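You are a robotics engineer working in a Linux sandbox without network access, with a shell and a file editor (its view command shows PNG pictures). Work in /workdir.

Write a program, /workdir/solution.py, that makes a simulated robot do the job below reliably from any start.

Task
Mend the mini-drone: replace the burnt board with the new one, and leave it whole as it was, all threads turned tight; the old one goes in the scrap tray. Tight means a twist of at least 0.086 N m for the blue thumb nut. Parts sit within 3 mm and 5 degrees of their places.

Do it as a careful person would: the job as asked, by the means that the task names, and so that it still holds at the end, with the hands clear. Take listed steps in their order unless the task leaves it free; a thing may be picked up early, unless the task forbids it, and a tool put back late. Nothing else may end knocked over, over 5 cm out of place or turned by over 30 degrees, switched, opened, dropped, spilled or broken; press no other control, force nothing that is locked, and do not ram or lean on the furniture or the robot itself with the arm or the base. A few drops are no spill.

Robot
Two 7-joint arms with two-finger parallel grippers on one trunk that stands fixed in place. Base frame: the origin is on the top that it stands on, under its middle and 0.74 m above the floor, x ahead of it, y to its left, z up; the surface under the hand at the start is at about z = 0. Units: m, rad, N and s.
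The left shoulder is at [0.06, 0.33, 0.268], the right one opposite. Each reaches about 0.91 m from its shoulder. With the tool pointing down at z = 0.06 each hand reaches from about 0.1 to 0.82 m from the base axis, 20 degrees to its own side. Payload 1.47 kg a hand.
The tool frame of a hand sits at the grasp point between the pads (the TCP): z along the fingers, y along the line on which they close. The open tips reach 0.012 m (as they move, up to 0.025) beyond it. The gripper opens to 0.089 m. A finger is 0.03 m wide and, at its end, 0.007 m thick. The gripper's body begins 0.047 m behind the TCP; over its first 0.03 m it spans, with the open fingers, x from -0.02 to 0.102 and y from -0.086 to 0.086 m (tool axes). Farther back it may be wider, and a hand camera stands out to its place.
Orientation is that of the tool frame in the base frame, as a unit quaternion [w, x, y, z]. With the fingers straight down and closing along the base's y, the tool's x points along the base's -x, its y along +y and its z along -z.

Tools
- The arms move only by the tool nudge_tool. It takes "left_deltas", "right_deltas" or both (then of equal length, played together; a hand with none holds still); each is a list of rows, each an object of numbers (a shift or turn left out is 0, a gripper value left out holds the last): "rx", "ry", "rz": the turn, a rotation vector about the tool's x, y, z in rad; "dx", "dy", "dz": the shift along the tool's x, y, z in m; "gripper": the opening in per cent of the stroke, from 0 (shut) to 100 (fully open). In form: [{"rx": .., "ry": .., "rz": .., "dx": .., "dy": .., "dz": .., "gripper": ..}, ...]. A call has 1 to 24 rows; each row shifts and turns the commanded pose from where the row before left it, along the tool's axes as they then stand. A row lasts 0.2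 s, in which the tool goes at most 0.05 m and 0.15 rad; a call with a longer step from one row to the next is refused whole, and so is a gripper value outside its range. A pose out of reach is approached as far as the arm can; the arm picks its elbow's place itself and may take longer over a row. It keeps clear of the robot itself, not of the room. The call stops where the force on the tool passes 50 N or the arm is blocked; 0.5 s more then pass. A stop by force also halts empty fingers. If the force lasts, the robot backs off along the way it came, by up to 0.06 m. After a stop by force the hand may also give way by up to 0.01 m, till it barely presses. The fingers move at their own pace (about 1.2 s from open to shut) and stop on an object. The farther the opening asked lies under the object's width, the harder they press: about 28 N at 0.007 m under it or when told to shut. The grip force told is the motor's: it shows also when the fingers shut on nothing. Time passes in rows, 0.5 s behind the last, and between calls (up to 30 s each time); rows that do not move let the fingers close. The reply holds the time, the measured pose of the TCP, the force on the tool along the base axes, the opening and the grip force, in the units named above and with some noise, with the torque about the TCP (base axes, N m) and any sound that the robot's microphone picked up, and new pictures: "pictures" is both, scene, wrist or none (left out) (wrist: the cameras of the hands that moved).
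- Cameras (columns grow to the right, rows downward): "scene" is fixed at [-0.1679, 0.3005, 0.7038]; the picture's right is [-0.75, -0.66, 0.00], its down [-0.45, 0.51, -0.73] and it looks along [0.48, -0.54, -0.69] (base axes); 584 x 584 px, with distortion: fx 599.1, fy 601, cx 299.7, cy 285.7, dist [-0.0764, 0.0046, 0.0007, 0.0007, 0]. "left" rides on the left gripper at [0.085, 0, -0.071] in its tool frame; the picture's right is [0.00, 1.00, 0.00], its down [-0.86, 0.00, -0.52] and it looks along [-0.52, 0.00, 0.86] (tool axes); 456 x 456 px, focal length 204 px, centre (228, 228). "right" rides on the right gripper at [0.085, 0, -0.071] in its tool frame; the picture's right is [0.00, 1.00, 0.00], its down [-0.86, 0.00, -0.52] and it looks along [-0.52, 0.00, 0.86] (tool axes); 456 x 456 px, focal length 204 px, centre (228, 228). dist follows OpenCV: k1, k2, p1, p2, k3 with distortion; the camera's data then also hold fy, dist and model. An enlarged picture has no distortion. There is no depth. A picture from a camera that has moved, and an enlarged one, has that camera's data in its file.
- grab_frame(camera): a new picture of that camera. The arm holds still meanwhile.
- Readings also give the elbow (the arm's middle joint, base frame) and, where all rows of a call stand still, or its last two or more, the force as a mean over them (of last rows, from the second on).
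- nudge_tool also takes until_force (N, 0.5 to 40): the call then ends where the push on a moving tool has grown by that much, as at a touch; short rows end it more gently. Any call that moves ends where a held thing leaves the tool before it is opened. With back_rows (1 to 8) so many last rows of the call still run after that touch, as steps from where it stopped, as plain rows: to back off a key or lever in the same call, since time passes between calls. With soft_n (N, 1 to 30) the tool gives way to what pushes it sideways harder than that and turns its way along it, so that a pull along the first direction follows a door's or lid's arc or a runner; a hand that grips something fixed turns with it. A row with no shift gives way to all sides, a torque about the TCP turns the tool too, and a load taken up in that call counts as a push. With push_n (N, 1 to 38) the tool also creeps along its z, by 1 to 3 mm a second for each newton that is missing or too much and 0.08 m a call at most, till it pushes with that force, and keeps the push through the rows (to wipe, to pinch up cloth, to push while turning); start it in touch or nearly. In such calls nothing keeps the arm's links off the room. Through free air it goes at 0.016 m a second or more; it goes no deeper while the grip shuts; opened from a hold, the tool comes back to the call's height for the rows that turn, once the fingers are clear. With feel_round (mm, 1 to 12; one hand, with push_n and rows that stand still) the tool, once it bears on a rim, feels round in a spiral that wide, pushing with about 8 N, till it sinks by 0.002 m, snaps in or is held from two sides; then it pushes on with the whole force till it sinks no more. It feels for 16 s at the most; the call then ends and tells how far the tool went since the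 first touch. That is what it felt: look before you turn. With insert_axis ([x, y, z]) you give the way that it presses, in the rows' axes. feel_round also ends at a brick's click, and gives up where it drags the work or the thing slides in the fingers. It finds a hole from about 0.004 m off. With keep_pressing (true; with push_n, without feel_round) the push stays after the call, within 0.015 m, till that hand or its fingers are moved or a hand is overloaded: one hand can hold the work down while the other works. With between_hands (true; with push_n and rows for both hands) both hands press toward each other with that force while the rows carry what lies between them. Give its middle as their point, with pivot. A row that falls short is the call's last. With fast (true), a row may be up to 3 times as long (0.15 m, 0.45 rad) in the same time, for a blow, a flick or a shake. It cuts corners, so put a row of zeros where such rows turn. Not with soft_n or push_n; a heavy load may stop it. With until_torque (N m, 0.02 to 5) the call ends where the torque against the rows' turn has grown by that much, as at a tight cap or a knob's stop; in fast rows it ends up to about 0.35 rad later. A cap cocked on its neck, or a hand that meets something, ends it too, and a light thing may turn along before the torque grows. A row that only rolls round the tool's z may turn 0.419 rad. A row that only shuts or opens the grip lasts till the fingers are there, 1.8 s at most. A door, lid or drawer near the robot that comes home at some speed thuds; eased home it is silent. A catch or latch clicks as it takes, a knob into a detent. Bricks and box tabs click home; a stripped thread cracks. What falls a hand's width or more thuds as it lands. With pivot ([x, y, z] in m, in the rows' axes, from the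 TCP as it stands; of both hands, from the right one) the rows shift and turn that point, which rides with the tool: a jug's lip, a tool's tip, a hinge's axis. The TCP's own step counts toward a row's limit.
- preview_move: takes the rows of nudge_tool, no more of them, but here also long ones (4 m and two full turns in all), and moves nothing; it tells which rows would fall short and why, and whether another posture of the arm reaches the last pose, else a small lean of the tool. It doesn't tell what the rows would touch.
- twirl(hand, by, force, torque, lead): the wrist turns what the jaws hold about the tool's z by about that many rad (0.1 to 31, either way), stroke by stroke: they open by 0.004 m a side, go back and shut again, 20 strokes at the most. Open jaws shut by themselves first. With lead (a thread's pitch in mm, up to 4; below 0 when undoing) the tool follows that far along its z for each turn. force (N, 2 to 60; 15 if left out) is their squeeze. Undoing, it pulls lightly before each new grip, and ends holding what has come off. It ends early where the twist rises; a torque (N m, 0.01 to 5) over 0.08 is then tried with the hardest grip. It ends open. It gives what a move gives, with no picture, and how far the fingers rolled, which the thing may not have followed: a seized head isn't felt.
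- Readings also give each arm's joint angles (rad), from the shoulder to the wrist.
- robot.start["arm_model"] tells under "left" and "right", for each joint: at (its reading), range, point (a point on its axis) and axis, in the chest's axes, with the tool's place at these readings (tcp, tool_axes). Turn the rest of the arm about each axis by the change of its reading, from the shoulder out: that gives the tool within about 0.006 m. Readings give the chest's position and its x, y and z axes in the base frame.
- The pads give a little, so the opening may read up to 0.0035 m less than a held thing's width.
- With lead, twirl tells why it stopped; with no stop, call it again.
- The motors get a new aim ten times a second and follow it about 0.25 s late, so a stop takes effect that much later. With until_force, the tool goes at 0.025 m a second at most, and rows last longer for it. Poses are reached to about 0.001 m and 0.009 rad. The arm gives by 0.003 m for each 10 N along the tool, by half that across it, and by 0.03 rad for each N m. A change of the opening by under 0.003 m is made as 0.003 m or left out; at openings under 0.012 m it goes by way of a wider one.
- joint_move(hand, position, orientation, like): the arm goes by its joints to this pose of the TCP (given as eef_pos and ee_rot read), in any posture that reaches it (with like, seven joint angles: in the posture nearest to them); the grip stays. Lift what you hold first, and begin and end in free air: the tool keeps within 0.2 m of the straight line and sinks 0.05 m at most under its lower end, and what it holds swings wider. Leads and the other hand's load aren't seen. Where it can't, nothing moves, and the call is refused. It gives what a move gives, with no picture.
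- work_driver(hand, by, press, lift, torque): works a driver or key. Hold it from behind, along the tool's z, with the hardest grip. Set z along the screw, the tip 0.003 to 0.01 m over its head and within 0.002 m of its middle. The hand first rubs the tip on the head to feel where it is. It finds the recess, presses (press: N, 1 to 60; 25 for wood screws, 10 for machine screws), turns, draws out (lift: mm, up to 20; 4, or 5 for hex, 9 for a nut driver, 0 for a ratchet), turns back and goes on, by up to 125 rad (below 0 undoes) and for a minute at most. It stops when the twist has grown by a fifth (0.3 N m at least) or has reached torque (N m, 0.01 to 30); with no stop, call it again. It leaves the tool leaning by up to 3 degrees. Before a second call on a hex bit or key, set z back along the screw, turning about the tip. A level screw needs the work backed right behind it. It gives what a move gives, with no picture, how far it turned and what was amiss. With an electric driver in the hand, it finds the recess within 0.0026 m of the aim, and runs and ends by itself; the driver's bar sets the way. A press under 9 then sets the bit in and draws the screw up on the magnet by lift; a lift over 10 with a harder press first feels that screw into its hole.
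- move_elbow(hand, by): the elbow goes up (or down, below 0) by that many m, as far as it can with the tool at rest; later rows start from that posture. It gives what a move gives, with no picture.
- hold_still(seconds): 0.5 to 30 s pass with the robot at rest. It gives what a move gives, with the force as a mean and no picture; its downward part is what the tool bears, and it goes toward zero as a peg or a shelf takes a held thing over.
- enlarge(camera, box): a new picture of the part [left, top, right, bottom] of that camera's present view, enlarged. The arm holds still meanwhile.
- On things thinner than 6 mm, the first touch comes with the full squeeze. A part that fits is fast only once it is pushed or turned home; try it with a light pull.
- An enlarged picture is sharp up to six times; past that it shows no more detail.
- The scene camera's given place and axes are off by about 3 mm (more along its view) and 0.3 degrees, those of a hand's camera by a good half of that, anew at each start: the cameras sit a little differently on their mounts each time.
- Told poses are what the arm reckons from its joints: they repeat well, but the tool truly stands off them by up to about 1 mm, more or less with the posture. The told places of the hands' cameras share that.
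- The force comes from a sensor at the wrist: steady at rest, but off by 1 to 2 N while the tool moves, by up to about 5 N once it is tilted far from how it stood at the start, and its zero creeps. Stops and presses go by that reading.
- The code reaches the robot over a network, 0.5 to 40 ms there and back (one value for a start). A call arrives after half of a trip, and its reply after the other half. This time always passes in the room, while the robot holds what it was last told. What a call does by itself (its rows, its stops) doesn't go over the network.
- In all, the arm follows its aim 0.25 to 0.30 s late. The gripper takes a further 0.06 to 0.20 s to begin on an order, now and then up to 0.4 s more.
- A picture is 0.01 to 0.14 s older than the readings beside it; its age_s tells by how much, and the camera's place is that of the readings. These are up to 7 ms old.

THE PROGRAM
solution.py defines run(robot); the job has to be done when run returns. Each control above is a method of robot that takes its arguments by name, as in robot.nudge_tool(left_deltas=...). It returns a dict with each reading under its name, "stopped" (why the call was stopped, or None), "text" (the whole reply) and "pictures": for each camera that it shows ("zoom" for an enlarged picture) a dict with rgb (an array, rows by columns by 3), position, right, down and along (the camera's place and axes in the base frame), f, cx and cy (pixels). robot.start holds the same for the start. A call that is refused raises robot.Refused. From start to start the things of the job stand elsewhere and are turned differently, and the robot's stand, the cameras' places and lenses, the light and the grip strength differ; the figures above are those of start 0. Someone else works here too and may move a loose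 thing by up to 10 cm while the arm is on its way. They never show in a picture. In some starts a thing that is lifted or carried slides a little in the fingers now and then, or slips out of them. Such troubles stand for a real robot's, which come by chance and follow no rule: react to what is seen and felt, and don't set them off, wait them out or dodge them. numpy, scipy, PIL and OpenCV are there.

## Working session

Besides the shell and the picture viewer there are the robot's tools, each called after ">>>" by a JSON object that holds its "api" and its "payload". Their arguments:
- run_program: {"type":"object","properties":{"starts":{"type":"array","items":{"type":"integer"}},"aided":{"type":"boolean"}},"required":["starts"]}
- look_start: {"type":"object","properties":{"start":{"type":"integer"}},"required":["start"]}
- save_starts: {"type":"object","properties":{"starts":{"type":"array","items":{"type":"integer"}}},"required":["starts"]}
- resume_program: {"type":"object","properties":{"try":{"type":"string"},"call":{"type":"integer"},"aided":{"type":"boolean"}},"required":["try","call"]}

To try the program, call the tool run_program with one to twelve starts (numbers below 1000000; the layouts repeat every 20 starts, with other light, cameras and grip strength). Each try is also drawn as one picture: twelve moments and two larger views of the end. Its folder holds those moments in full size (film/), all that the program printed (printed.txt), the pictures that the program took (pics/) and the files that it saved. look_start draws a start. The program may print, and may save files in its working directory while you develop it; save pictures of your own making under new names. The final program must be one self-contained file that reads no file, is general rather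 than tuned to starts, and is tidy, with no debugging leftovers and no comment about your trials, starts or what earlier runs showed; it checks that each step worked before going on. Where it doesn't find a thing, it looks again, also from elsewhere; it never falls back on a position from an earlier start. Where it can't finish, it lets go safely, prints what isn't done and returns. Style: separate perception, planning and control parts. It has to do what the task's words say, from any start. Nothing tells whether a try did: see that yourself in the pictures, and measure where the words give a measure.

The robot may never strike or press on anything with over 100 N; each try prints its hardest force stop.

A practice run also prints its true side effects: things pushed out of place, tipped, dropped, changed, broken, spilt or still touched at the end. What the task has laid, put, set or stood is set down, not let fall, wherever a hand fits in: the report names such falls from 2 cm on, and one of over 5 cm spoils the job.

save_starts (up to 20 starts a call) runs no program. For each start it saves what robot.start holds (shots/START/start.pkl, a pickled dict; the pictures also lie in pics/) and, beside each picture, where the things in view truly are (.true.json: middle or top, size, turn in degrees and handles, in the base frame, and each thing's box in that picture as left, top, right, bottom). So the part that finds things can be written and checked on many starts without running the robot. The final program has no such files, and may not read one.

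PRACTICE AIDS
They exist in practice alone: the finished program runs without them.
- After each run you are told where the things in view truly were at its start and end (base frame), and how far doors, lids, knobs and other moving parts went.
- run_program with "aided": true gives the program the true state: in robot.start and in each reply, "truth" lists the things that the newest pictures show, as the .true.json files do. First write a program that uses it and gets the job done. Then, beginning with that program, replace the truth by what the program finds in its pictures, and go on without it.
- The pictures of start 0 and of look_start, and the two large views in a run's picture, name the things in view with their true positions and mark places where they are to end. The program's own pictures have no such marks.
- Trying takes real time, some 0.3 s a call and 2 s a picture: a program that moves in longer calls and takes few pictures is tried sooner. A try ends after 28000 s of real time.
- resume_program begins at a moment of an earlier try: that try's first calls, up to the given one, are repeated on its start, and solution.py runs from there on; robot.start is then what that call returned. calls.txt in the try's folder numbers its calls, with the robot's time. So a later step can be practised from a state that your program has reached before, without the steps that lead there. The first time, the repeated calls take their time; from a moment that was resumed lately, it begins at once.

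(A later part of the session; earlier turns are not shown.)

```bash
cd /workdir && cat src/40_plan.py dev/wrap.py dev/x3.py; cat dev/v.py; cat dev/lib.py
```

```text
# ======================================================================================
# Planning
# ======================================================================================

MAST = np.array([0.0, 0.0])
LEFT_SHOULDER = np.array([0.06, 0.33])
RIGHT_SHOULDER = np.array([0.06, -0.33])
CRUISE = 0.135            # height of the TCP at which hand and load pass over the work
STROKE = 0.089
FINGER_HALF_WIDTH, FINGER_THICKNESS = 0.015, 0.007
STEADYING_GAP, STEADYING_LEAN = 0.04, 0.65      # of the right hand while it holds the drone down
HAND_UNDERSIDE = np.vstack([box(np.linspace(-0.02, 0.035, 3), np.linspace(-0.086, 0.086, 7), [-0.047]),
                            box(np.linspace(0.055, 0.102, 3), np.linspace(-0.03, 0.03, 3), [-0.047])])


def tip_reach(opening):
    """How far the fingertips reach beyond the TCP."""
    return np.interp(opening, [0, 0.016, 0.034, 0.045, 0.06, 0.089], [0.0243, 0.0251, 0.0246, 0.0235, 0.0209, 0.0123])


def easy_yaw(place):
    """The yaw of the tool at which the wrist's last joint stands in the middle of its range."""
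    return np.pi + np.arctan2(place[1] - LEFT_SHOULDER[1], place[0] - LEFT_SHOULDER[0])


def wrist_angle(frame):
    return wrap(tool_yaw(frame) - easy_yaw(frame[:3, 3]))


def rows_along(poses, stride=0.03, swing=0.145):
    """The rows that take the tool through the poses without winding the wrist past its ends."""
    rows = []
    for start, end in zip(poses, poses[1:]):
        yaws = [easy_yaw(frame[:3, 3]) + wrist_angle(frame) for frame in (start, end)]
        leans = [turn([0, 0, -yaw]) @ frame[:3, :3] for yaw, frame in zip(yaws, (start, end))]
        lean, way = turn_vector(leans[0].T @ leans[1]), end[:3, 3] - start[:3, 3]
        count = int(max(np.linalg.norm(way) / stride, (abs(yaws[1] - yaws[0]) + np.linalg.norm(lean)) / swing)) + 1
        steps = [pose(start[:3, 3] + s * way, turn([0, 0, np.interp(s, [0, 1], yaws)]) @ leans[0] @ turn(s * lean))
                 for s in np.linspace(0, 1, count + 1)]
        for step in (inverse(a) @ b for a, b in zip(steps, steps[1:])):
            rows.append(dict(zip(("dx", "dy", "dz", "rx", "ry", "rz"), map(float, (*step[:3, 3], *turn_vector(step))))))
    return rows


def route(start, goal):
    """Poses from start to goal: up, across where the hand is free to turn, and down."""
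    def way_out(frame):
        above = raised(frame, max(0.0, CRUISE - frame[2, 3]))
        clear = above.copy()
        for column in (MAST, RIGHT_SHOULDER):
            clear[:2, 3] = column + (clear[:2, 3] - column) * max(1.0, 0.19 / flat_gap(clear[:2, 3], column))
        return [frame, above, clear]

    turning = np.linalg.norm(turn_vector(inverse(start) @ goal))
    if flat_gap(start[:2, 3], goal[:2, 3]) < 0.07 and turning < 0.35:
        top = max(start[2, 3], goal[2, 3])
        poses = [start, raised(start, top - start[2, 3]), raised(goal, top - goal[2, 3]), goal]
    else:
        poses = way_out(start) + way_out(goal)[::-1]
    return [start] + [a for a, b in zip(poses[1:], poses) if not np.allclose(a, b, atol=1e-3) and a is not goal] + [goal]


class Layout:
    """What a survey shows of the table: the tray, the pad, bare cells, and how high the rest may stand."""

    def __init__(self, views, drone):
        self.bare = bare_table(views, drone)
        trays = agreed([blobs(TABLE, view, 0.012, "red", 0.006, 0.02) for view in views])
        pads = agreed([blobs(TABLE, view, PAD_HEIGHT, "pink", 0.004, 0.011) for view in views])
        self.tray = trays[0][1] if trays else None
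        self.pad = pads[0][1] if pads else None
        self.heights = np.zeros(TABLE.x.shape)
        known = TABLE.under(drone, 0.115, 0.115)
        for corner in carry(drone, DUCTS):
            self.heights[TABLE.near(corner, 0.05)] = PLATE_Z
        for frame, half, height in ((self.pad, 0.045, PAD_HEIGHT), (self.tray, 0.053, 0.022)):
            if frame is not None:
                known |= TABLE.under(frame, half + 0.012, half + 0.012)
                self.heights[TABLE.under(frame, half, half)] = height
        bulky = cv2.morphologyEx((~self.bare & ~known).astype(np.uint8), cv2.MORPH_OPEN, TABLE.brush(0.065)) > 0
        self.depth = TABLE.depth_in(bulky)
        leaning = regions_with(bulky, (TABLE.x > TABLE.x.max() - 0.01) & (np.abs(TABLE.y - drone[1, 3]) < 0.1))
        slope = np.maximum(self.depth, np.cumsum(leaning, axis=1) * TABLE.grain)      # the leaflet rises from its foot
        self.heights[bulky] = np.minimum(0.06 + 1.3 * slope[bulky], 0.27)
        self.clearance, self.elbow_room = TABLE.depth_in(self.bare), TABLE.depth_in(~bulky)

    def crowding(self, frame):
        """How deep, in metres, the hand's body may dip into what stands around."""
        points = carry(frame, HAND_UNDERSIDE)
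        return float(np.maximum(TABLE.read(self.heights, points) + 0.01 - points[:, 2], 0).mean())

    def spot_for(self, radius, near, taken):
        """The handiest bare place for a part of that radius, away from the (place, radius) pairs in taken."""
        room = np.minimum.reduce([self.clearance] + [np.hypot(TABLE.x - place[0], TABLE.y - place[1]) - size
                                                     for place, size in taken])
        worth = (np.minimum(room, radius + 0.02) + 0.3 * np.minimum(self.elbow_room, 0.08)
                 - 0.2 * np.hypot(TABLE.x - near[0], TABLE.y - near[1]))
        usable = (room > radius) & (TABLE.x > 0.1) & (TABLE.y > -0.4) & TABLE.near(LEFT_SHOULDER, 0.74)
        usable &= ~TABLE.near(MAST, 0.18) & ~TABLE.near(RIGHT_SHOULDER, 0.22) & ~TABLE.near(LEFT_SHOULDER, 0.3)
        if not usable.any():
            raise Trouble("there is no free place on the table")
        row, column = np.unravel_index(np.argmax(np.where(usable, worth, -1)), worth.shape)
        return np.array([*TABLE.place((column, row)), 0.0])


def awkwardness(frame, layout):
    """A cost for a pose of the tool: crowding, nearness to the robot's columns, a wrist near its ends."""
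    body = carry(frame, HAND_UNDERSIDE)[:, :2]
    columns = sum(max(0.0, 0.1 - np.linalg.norm(body - column, axis=1).min()) for column in (MAST, RIGHT_SHOULDER))
    wrist = abs(wrist_angle(frame))
    return 150 * layout.crowding(frame) + 25 * columns + 0.05 * wrist + 20 * max(0.0, wrist - 2.9)


def by_cost(options):
    return [option for _, option in sorted(options, key=lambda item: item[0])]


def lookouts(point, yaw, layout):
    """Pairs of tool poses whose camera looks down on the point from two sides, best first."""
    options = []
    for swing, (cost, leads) in itertools.product(np.arange(-3, 5) * np.pi / 4,
                                                  ((0, (0.06, 0)), (0.6, (0, -0.055)), (1.2, (-0.05, -0.1)))):
        pair = [tool_pose(point + lead * heading(yaw + swing) + [0, 0, 0.11], yaw + swing) for lead in leads]
        options.append((cost + 0.15 * abs(swing) + max(awkwardness(frame, layout) for frame in pair), pair))
    return by_cost(options)


def set_down_poses(spot, grip, yaw, layout):
    """Tool poses that stand the held part on the spot, best first."""
    options = []
    for swing in np.arange(-5, 7) * np.pi / 6:
        tool = level(spot, 0) @ inverse(grip)
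        tool = level(spot, yaw + swing - tool_yaw(tool)) @ inverse(grip)
        options.append((0.1 * abs(swing) + awkwardness(tool, layout), tool))
    return by_cost(options)


def tray_poses(tray, grip, layout):
    """Tool poses that lay the held board on the tray's floor, the fingers clear of its rim."""
    options = []
    for quarter, along, across, pitch in itertools.product(range(4), (0, 0.02, -0.02), (0, 0.01, -0.01), (0, 0.25, -0.25)):
        square = level([*tray[:2, 3], TRAY_FLOOR], yaw_of(tray) + quarter * np.pi / 2)
        tool = square @ pose([along, across, 0.017 * abs(pitch)], turn([0, pitch, 0])) @ inverse(grip)
        options.append((10 * abs(along) + 30 * abs(across) + 3 * abs(pitch) + awkwardness(tool, layout), tool))
    return by_cost(options)


def steadying_poses(drone, layout):
    """Poses of the right tool with both fingertips on a duct's rim, leaning away from the nuts, best first."""
    studs = carry(drone, [[STUD_X, 0, 0], [-STUD_X, 0, 0]])
    chord = np.sqrt(DUCT_RADIUS ** 2 - (STEADYING_GAP / 2 + FINGER_THICKNESS / 2) ** 2)
    options = []
    for duct, toward in itertools.product(carry(drone, DUCTS), np.radians(np.arange(-130, 41, 10))):
        axes = turn([0, 0, toward + np.pi]) @ turn([0, -STEADYING_LEAN, 0]) @ FINGERS_DOWN
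        touch = np.array([*duct[:2], DUCT_HEIGHT]) + chord * heading(toward)
        tool = pose(touch - axes @ [FINGER_HALF_WIDTH, 0, tip_reach(STEADYING_GAP)], axes)
        wrist = carry(tool, [0, 0, -0.25])
        near_nuts = 0.1 - ((touch - studs) @ heading(toward)).min()
        folded = max(0.0, 0.29 - flat_gap(wrist, RIGHT_SHOULDER)) + max(0.0, RIGHT_SHOULDER[1] - 0.05 - wrist[1])
        options.append((300 * layout.crowding(tool) + 30 * near_nuts + 20 * folded, tool))
    return by_cost(options)


def plain_grasp(part, frame, quarter=0):
    """The tool square over the part, its fingertips a little above the part's underside."""
    return frame @ tool_pose([0, 0, part.tip_height + tip_reach(part.width)], quarter * np.pi / 2)


def bite(part, tool, frame):
    """How much of the part's two sides the fingers would hold."""
    half, top = part.model.size[1] / 2, part.model.size[2]
    rim = carry(inverse(tool) @ frame, box(np.linspace(-half, half, 9), np.linspace(-half, half, 9), [top]))
    sides = [rim[(sign * rim[:, 1] > 0.6 * half) & (np.abs(rim[:, 0]) < FINGER_HALF_WIDTH)] for sign in (1, -1)]
    return min(np.clip(tip_reach(part.width) - side[:, 2], 0, top).mean() if len(side) else 0.0 for side in sides)


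def grasps(part, layout):
    """Tool poses that take a loose part, best first. The fingers keep off the table and the pad."""
    frame, tip = part.pose, tip_reach(part.width)
    upright = level(frame[:3, 3], yaw_of(frame))
    tilt = turn_vector(frame[:3, :3] @ upright[:3, :3].T)
    sides = np.outer([1, -1], [part.width / 2, part.opening / 2 + FINGER_THICKNESS]).ravel()
    tips = box(np.linspace(-FINGER_HALF_WIDTH, FINGER_HALF_WIDTH, 5), sides, [tip])
    options = []
    for quarter, follow, pitch in itertools.product(part.quarters, (1, 0.5, 0) if tilt_of(frame) else (1,),
                                                    (0, 0.3, -0.3, 0.5, -0.5)):
        axes = turn(follow * tilt) @ plain_grasp(part, upright, quarter)[:3, :3] @ turn([0, pitch, 0])
        tool = pose(carry(frame, [0, 0, part.tip_height]) - tip * axes[:, 2], axes)
        points = carry(tool, tips)
        ground = TABLE.read(layout.heights, points) * (TABLE.read(layout.depth, points) == 0)
        tool = tool @ pose([0, 0, -max(0.0, (ground + 0.0015 - points[:, 2]).max()) / -axes[2, 2]])
        cost = 0.8 * (part.model is BOARD and quarter % 2) + 2 * abs(pitch) + 0.3 * (1 - follow)
        options.append((cost + 600 * max(0.0, 0.0055 - bite(part, tool, frame)) + awkwardness(tool, layout), tool))
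    return by_cost(options)


def held_as(part, tool):
    """The part's pose in the tool frame once the jaws have centred and squared it."""
    grip = inverse(tool) @ part.pose
    axis = grip[:3, np.argmax(np.abs(grip[1, :2]))]
    if part.model is NUT:
        axis = np.cross(grip[:3, 2], np.cross([0, 1, 0], grip[:3, 2]))
        side = axis / np.linalg.norm(axis)
        grip[:3, :2] = np.c_[np.cross(side, grip[:3, 2]), side]
        axis = side
    middle = carry(grip, [0, 0, part.model.size[2] / 2]) * [1, 0, 1]
    axes = turn(np.cross(axis, [0, np.sign(axis[1]), 0])) @ grip[:3, :3]
    return pose(middle - axes[:, 2] * part.model.size[2] / 2, axes)


# ---- dev logging
import time as _time, pickle as _pickle
_LOG=open('log.txt','w',buffering=1); _N=[0]; _TRUTH={}
np.set_printoptions(precision=4,suppress=True,linewidth=200)
def log(*a): print(*a,file=_LOG)
def _p(F): return f"[{F[0,3]*1e3:.1f} {F[1,3]*1e3:.1f} {F[2,3]*1e3:.1f}] y{np.degrees(yaw_of(F)):.1f} t{np.degrees(tilt_of(F)):.1f}"
class _Proxy:
    def __init__(s,r): s.r=r; s.start=r.start; s.Refused=r.Refused
    def __getattr__(s,name):
        f=getattr(s.r,name)
        def call(**kw):
            rep=f(**kw); _N[0]+=1
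            rows=kw.get('left_deltas',[]); o={k:v for k,v in kw.items() if k!='left_deltas'}
            if name=='preview_move':
                m=re.search(r'fall short.*',rep['text']); log(_N[0],'preview',len(rows),m.group(0)[:150] if m else 'ok'); return rep
            g=[round(r['gripper']) for r in rows if 'gripper' in r]
            ex=' | '.join(l for l in rep['text'].split('\n') if not l.startswith(('left_','right_','chest','t:','left joints','truth','picture')))[:260]
            if 'left_eef_pos' in rep:
                log(_N[0],name[:5],len(rows),g or '',o or '',f"t={rep['t']}",rep['left_eef_pos'],'q7',rep['left_joint angles'][6],'w',rep['left_grip_width'],'F',rep.get('left_mean force',rep['left_ft_force']),'T',rep['left_ft_torque'],ex)
            else: log(_N[0],name,o)
            for t in rep.get('truth') or []:
                if 'centre' in t and t['name'] in ('ducted frame','drone canopy','new board','burnt board','blue thumb nut') and rep.get('pictures'): log('      truth',t['name'],t['centre'],t['yaw'],t['tilt'],t['foot_top_z'])
            return rep
        return call
def _trace(owner,name,show):
    f=getattr(owner,name)
    def g(*a,**k):
        r=f(*a,**k); log('   ',name,show(a,r)); return r
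    setattr(owner,name,g)
_fit=fit
def fit(views,model,guess,slack=FREE,reach=2.5*MM,with_mount=False):
    F,q=_fit(views,model,guess,slack,reach,with_mount)
    log('    fit',model.name,len(views),'from',_p(guess),'to',_p(F),round(float(q),2),views[0].mount*1e3 if with_mount else ''); return F,q
_trace(Bench,'check_grip',lambda a,r:(round(float(r)*1e3,2),a[0].hand.grip[:3,3]*1e3,np.degrees(np.arcsin(a[0].hand.grip[0,2])).round(1)))
_trace(Bench,'survey',lambda a,r:(_p(a[0].drone),a[0].layout.tray is not None and _p(a[0].layout.tray),a[0].layout.pad is not None and _p(a[0].layout.pad)))
_trace(Bench,'candidates',lambda a,r:[_p(f) for f in r])
_trace(Bench,'find_tray',lambda a,r:_p(r))
_trace(Bench,'seat_error',lambda a,r:np.array(r)*[1e3,1e3,57.3])
_trace(Repair,'lower',lambda a,r:round(r*1e3,2))
_trace(Hand,'roll_room',lambda a,r:r)
_held=held_as
def held_as(part,tool):
    g=_held(part,tool); log('    held_as',g[:3,3]*1e3,np.degrees(np.arcsin(g[0,2])).round(1)); return g
_print=print
def print(*a,**k):
    _print(*a,**k)
    if 'file' not in k: _print('#####',*a,file=_LOG)
_run=run
def run(robot):
    t=_time.time()
    _run(_Proxy(robot)); print('calls',_N[0],'wall',round(_time.time()-t))

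def _tr(hand):
    r=hand.robot.r.grab_frame(camera='scene'); T=[t for t in r['truth'] if 'centre' in t]
    return [(t['name'][:4],t['yaw']) for t in T if t['name'] in('ducted frame','blue thumb nut')]
def _tail(r): return (r['stopped'], ' | '.join(l for l in r['text'].split('\n') if not l.startswith(('left_','right_','chest','t:','truth','picture')))[:200])
def _R(r): return (r['right_eef_pos'],r['right_ft_force'],r['right_joint angles'])
def _run(robot):
    stow_right_arm(robot); R=Repair(robot); hand=R.hand; R.look_over(); bench=R.bench
    tool=steadying_poses(bench.drone,bench.layout)[0]; log('EXP tool',tool[:3,3],np.degrees(np.arctan2(tool[1,0],tool[0,0])))
    hand.go(tool_pose(bench.drone[:3,3]+[0,0.17,0.17],1.8))
    up=raised(tool,0.12); down=tool[:3,:3].T@[0,0,-1]
    def rows(d,n): return [dict(zip(('dx','dy','dz'),map(float,down*d/n)))]*n
    r=robot.joint_move(hand='right',position=list(map(float,up[:3,3])),orientation=quaternion(up),like=[0.1,-0.3,0,2.5,0.5,1.3,0.7]); log('EXP',_R(r))
    r=robot.nudge_tool(right_deltas=[jaws(STEADYING_GAP)]+rows(0.108,5)+SETTLE); log('EXP',_R(r),_tail(r))
    r=robot.nudge_tool(right_deltas=rows(0.02,14),until_force=3); log('EXP touch',_R(r),_tail(r),r['right_eef_pos'][2]-tool[2,3])
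    try: r=robot.nudge_tool(right_deltas=[{}]*6,push_n=10,keep_pressing=True,insert_axis=list(map(float,down)))
    except robot.Refused as e:
        log('EXP refused',e); r=robot.nudge_tool(right_deltas=rows(0.0025,2)+SETTLE)
    log('EXP press',_R(r),_tail(r)); log('EXP',_tr(hand))
    def st(tag,r): log('EXP',tag,'yaw',round(np.degrees(tool_yaw(hand.pose)),1),'z',hand.pose[2,3],'RF',r['right_ft_force'],_tr(hand))
    for nut,torques in zip(bench.nuts,((0.1,0.13),(0.12,0.16,0.22))):
        p=nut.pose[:3,3]; ok=[]
        for w in np.radians(np.arange(-165,166,30)):
            t=plain_grasp(nut,level(p,easy_yaw(p)+w)); ok.append((round(np.degrees(w)),hand.can_reach(raised(t,0.055),t)))
        log('EXP reach',[w for w,o in ok if o])
        good=[w for w,o in ok if o]
        if not good: continue
        w=max(good) if max(good)>100 else min(good)+60
        t=plain_grasp(nut,level(p,easy_yaw(p)+np.radians(w)))
        hand.open(nut.opening); hand.go(raised(t,0.03),exact=True); hand.feel([0,0,-0.03]); log('EXP room',w,hand.roll_room())
        for tq in torques:
            r=hand.note(robot.twirl(hand='left',by=1.5,force=60,torque=tq,lead=0.7)); log('EXP',tq,_tail(r)); st('twirled',r)
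        hand.shift([0,0,0.06])
exec(open('dev/lib.py').read())
TB={0:(0.353,-0.087),1:(0.264,0.024),2:(0.176,-0.166),4:(0.074,0.039),5:(0.46,-0.166),9:(0.249,-0.001)}
ims=[]
for run in ('010_start0','010_start1','011_start2','011_start4','011_start5','011_start9'):
    s=int(run.split('start')[1])
    ns=[int(l.split()[0]) for l in open(f'runs/{run}/log.txt') if re.match(r'\d+ grab_frame',l)]
    views=[View(pic(run,n)) for n in ns[1:3]]
    fr=agreed([sightings(TABLE,v,DRONE,0.0,~TABLE.near(MAST,0.12)) for v in views])[0][1]
    L=Layout(views,level(fr[:3,3],yaw_of(fr)))
    S=agreed([sightings(TABLE,v,BOARD,0.002,L.depth<0.02) for v in views])
    print(s,TB[s],[(round(float(a),2),(f[:2,3]*1e3).round().astype(int).tolist()) for a,f in S[:4]])
    b=TABLE.flatten(views[1],0)[0]; c=np.dstack([L.bare*120,L.heights*900,L.depth*0])+0.3*b
    taken=[(fr[:2,3],0.125)]
    for r in (0.028,0.028,0.053):
        p=L.spot_for(r,fr[:2,3],taken); taken.append((p,0.02)); cv2.circle(c,tuple(((p[:2]-TABLE.corner)/TABLE.grain).astype(int)),int(r/TABLE.grain),(255,255,0),2)
    t=steadying_poses(level([*fr[:2,3],PLATE_Z],yaw_of(fr)),L)[0]
    for p in carry(t,HAND_UNDERSIDE): cv2.circle(c,tuple(((p[:2]-TABLE.corner)/TABLE.grain).astype(int)),2,(0,200,255),-1)
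    ims+=[c[::-1]]
show([np.transpose(i,(1,0,2))[::-1] for i in ims],3)
import json,glob,sys,pickle,os
for _f in sorted(glob.glob('/workdir/src/*.py')): exec(open(_f).read())
np.set_printoptions(precision=2,suppress=True,linewidth=190)
def pic(run,n):
    ns=[int(l.split()[0]) for l in open(f'/workdir/runs/{run}/log.txt') if re.match(r'\d+ (enlarge|grab_frame)',l)]
    f=sorted((x for x in glob.glob(f'/workdir/runs/{run}/pics/*.png') if '/000_' not in x),key=lambda x:int(os.path.basename(x).split('_')[0]))[-len(ns):][ns.index(n)]; j=json.load(open(f[:-4]+'.json')); j['rgb']=cv2.imread(f)[...,::-1].copy(); return j
def P(F): return f"[{F[0,3]*1e3:.2f} {F[1,3]*1e3:.2f} {F[2,3]*1e3:.2f}] y{np.degrees(yaw_of(F)):.1f} t{np.degrees(tilt_of(F)):.1f}"
def calls(run):
    out={}
    for l in open(f'/workdir/runs/{run}/log.txt'):
        m=re.match(r'(\d+) .*t=([\d.]+) (\[[^\]]*\])',l)
        if m: out[int(m.group(1))]=np.array(eval(m.group(3)))
    return out
def overlay(view,model,F,scale=1):
    im=cv2.resize(view.rgb.clip(0,255).astype('u1'),None,fx=scale,fy=scale)
    e=find_edges(view,model,F,0.8*MM); ok=e[3]&(abs(edge_misses(view,F,e))<0.25e-3)
    for p,o in zip(view.project(carry(F,e[0])),ok): cv2.circle(im,tuple(((p+.5)*scale).astype(int)),1,(0,255,0) if o else (255,0,0),-1)
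    return im
def show(ims,cols=4,name='a'):
    ims=list(ims); h,w=ims[0].shape[:2]; ims=[cv2.resize(i.clip(0,255).astype('u1'),(w,h)) for i in ims]
    while len(ims)%cols and len(ims)>cols: ims.append(np.zeros_like(ims[0]))
    cv2.imwrite(f'/workdir/view/{name}.png',np.vstack([np.hstack(ims[i:i+cols]) for i in range(0,len(ims),cols)])[...,::-1])
```

```bash
cd /workdir; ls runs | tail -20; grep -c . runs/011_start2/log.txt; cat runs/011_start2/printed.txt | head -30; nproc
```

```text
009_start13
009_start3
009_start4
009_start5
009_start9
010_start0
010_start1
010_start4
010_start5
011_start2
011_start4
011_start5
011_start9
012_start2
012_start5
013_start2
014_start1
014_start2
014_start4
015_start2
326
look over the table: the pictures of the canopy don't agree
look over the table: the pictures of the canopy don't agree
look over the table: the pictures of the canopy don't agree
look over the table: the pictures of the canopy don't agree
look over the table: the pictures of the canopy don't agree
not done: look over the table, take off the first nut, take off the second nut, take off the canopy, scrap the burnt board, fit the new board, put the canopy back, put the second nut back, tighten the second nut, put the first nut back, tighten the first nut
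calls 83 wall 161
2
```

View /workdir/start0/pics/000_scene.png

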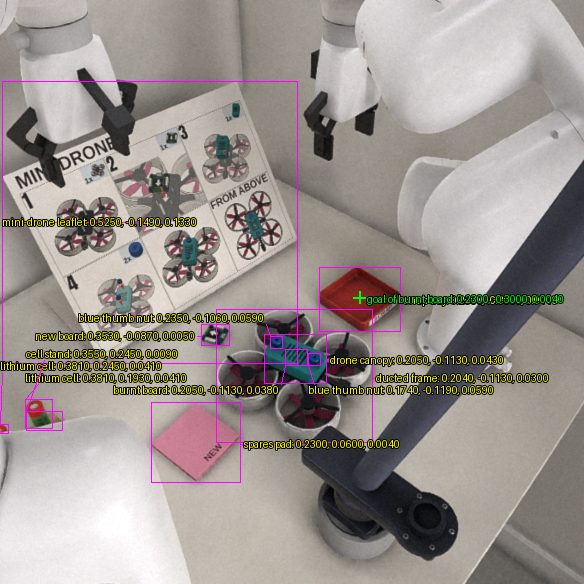

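```bash
cd /workdir && grep -n -B6 -A12 'slipped' runs/011_start9/log.txt | cut -c1-260 | head -50; grep -n 'twirl' runs/015_start2/log.txt | cut -c1-520 | head -4; grep -n 'until_torque' runs/013_start2/log.txt | cut -c1-400 | tail -5
```

```text
390-      truth drone canopy [0.581, 0.12, 0.01] -75.0 0 [0.0, 0.02]
391-      truth blue thumb nut [0.377, -0.056, 0.006] -7.0 0 [0.0, 0.012]
392-      truth blue thumb nut [0.175, 0.038, 0.006] -32.0 0 [0.0, 0.012]
393-      truth burnt board [0.223, -0.322, 0.12] -120.0 1 [0.115, 0.125]
394-    fit tray 1 from [276.1 -350.8 0.0] y86.7 t0.0 to [280.3 -350.3 0.0] y87.0 t0.0 0.44 
395-164 nudge 21   t=319.9 [0.301, -0.0502, 0.33] q7 -0.604 w 0.0 F [0.02, -0.08, -0.04] T [0.06, 0.02, -0.02] heard: thud, thud | stopped in row 20 (left hand): the held thing left the tool; the commanded pose is now the measured one
396:##### scrap the burnt board: the burnt board slipped out of the fingers
397-165 nudge 2   t=320.9 [0.301, -0.0502, 0.3299] q7 -0.604 w 0.0 F [0.07, -0.46, -0.16] T [0.07, -0.01, -0.01] 
398-166 preview 4 ok
399-167 nudge 12   t=323.8 [0.2085, -0.1025, 0.1472] q7 -0.305 w 0.0 F [0.19, -0.61, -0.15] T [0.07, 0.03, -0.01] 
400-168 enlarge {'camera': 'left', 'box': [175, 89, 277, 191]}
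401-      truth ducted frame [0.207, -0.163, 0.03] -75.0 0 [0.0, 0.061]
402-      truth new board [0.249, -0.001, 0.011] -154.0 21 [0.0, 0.021]
403-      truth drone canopy [0.581, 0.12, 0.01] -75.0 0 [0.0, 0.02]
404-      truth blue thumb nut [0.377, -0.056, 0.006] -7.0 0 [0.0, 0.012]
405-      truth blue thumb nut [0.175, 0.038, 0.006] -32.0 0 [0.0, 0.012]
406-      truth burnt board [0.345, -0.012, 0.009] 114.0 16 [0.0, 0.018]
407-169 nudge 7   t=325.8 [0.2085, -0.1624, 0.1473] q7 -0.175 w 0.0 F [0.19, -0.56, -0.06] T [0.03, 0.03, -0.01] 
408-170 enlarge {'camera': 'left', 'box': [185, 163, 271, 249]}
35:14 nudge 7  {'until_torque': 0.05} t=84.5 [0.3229, -0.1079, 0.0818] q7 -1.379 w 0.0156 F [-0.2, 0.7, 0.9] T [-0.04, 0.01, -0.05] stopped in row 2 (left hand): the torque grew by the amount asked; the commanded pose is now the measured one
38:15 nudge 7  {'until_torque': 0.07} t=85.7 [0.3233, -0.1077, 0.0818] q7 -1.417 w 0.0156 F [0.2, 0.3, 0.4] T [-0.05, 0.02, -0.05] stopped in row 3 (left hand): the torque grew by the amount asked; the commanded pose is now the measured one
41:16 nudge 7  {'until_torque': 0.09} t=88.5 [0.3234, -0.1075, 0.0818] q7 -1.548 w 0.0156 F [0.4, 0.4, 0.5] T [0.01, 0.04, 0.04] stopped in row 7 (left hand): the torque grew by the amount asked; the commanded pose is now the measured one
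44:17 nudge 7  {'until_torque': 0.11} t=90.5 [0.3236, -0.1074, 0.0817] q7 -1.681 w 0.0156 F [0.5, 0.4, 0.2] T [-0.04, 0.03, 0.02] 
47:18 nudge 7  {'until_torque': 0.13} t=92.8 [0.3235, -0.1073, 0.0817] q7 -1.815 w 0.0156 F [0.2, 0.7, 0.4] T [0.0, 0.01, 0.04] 
```

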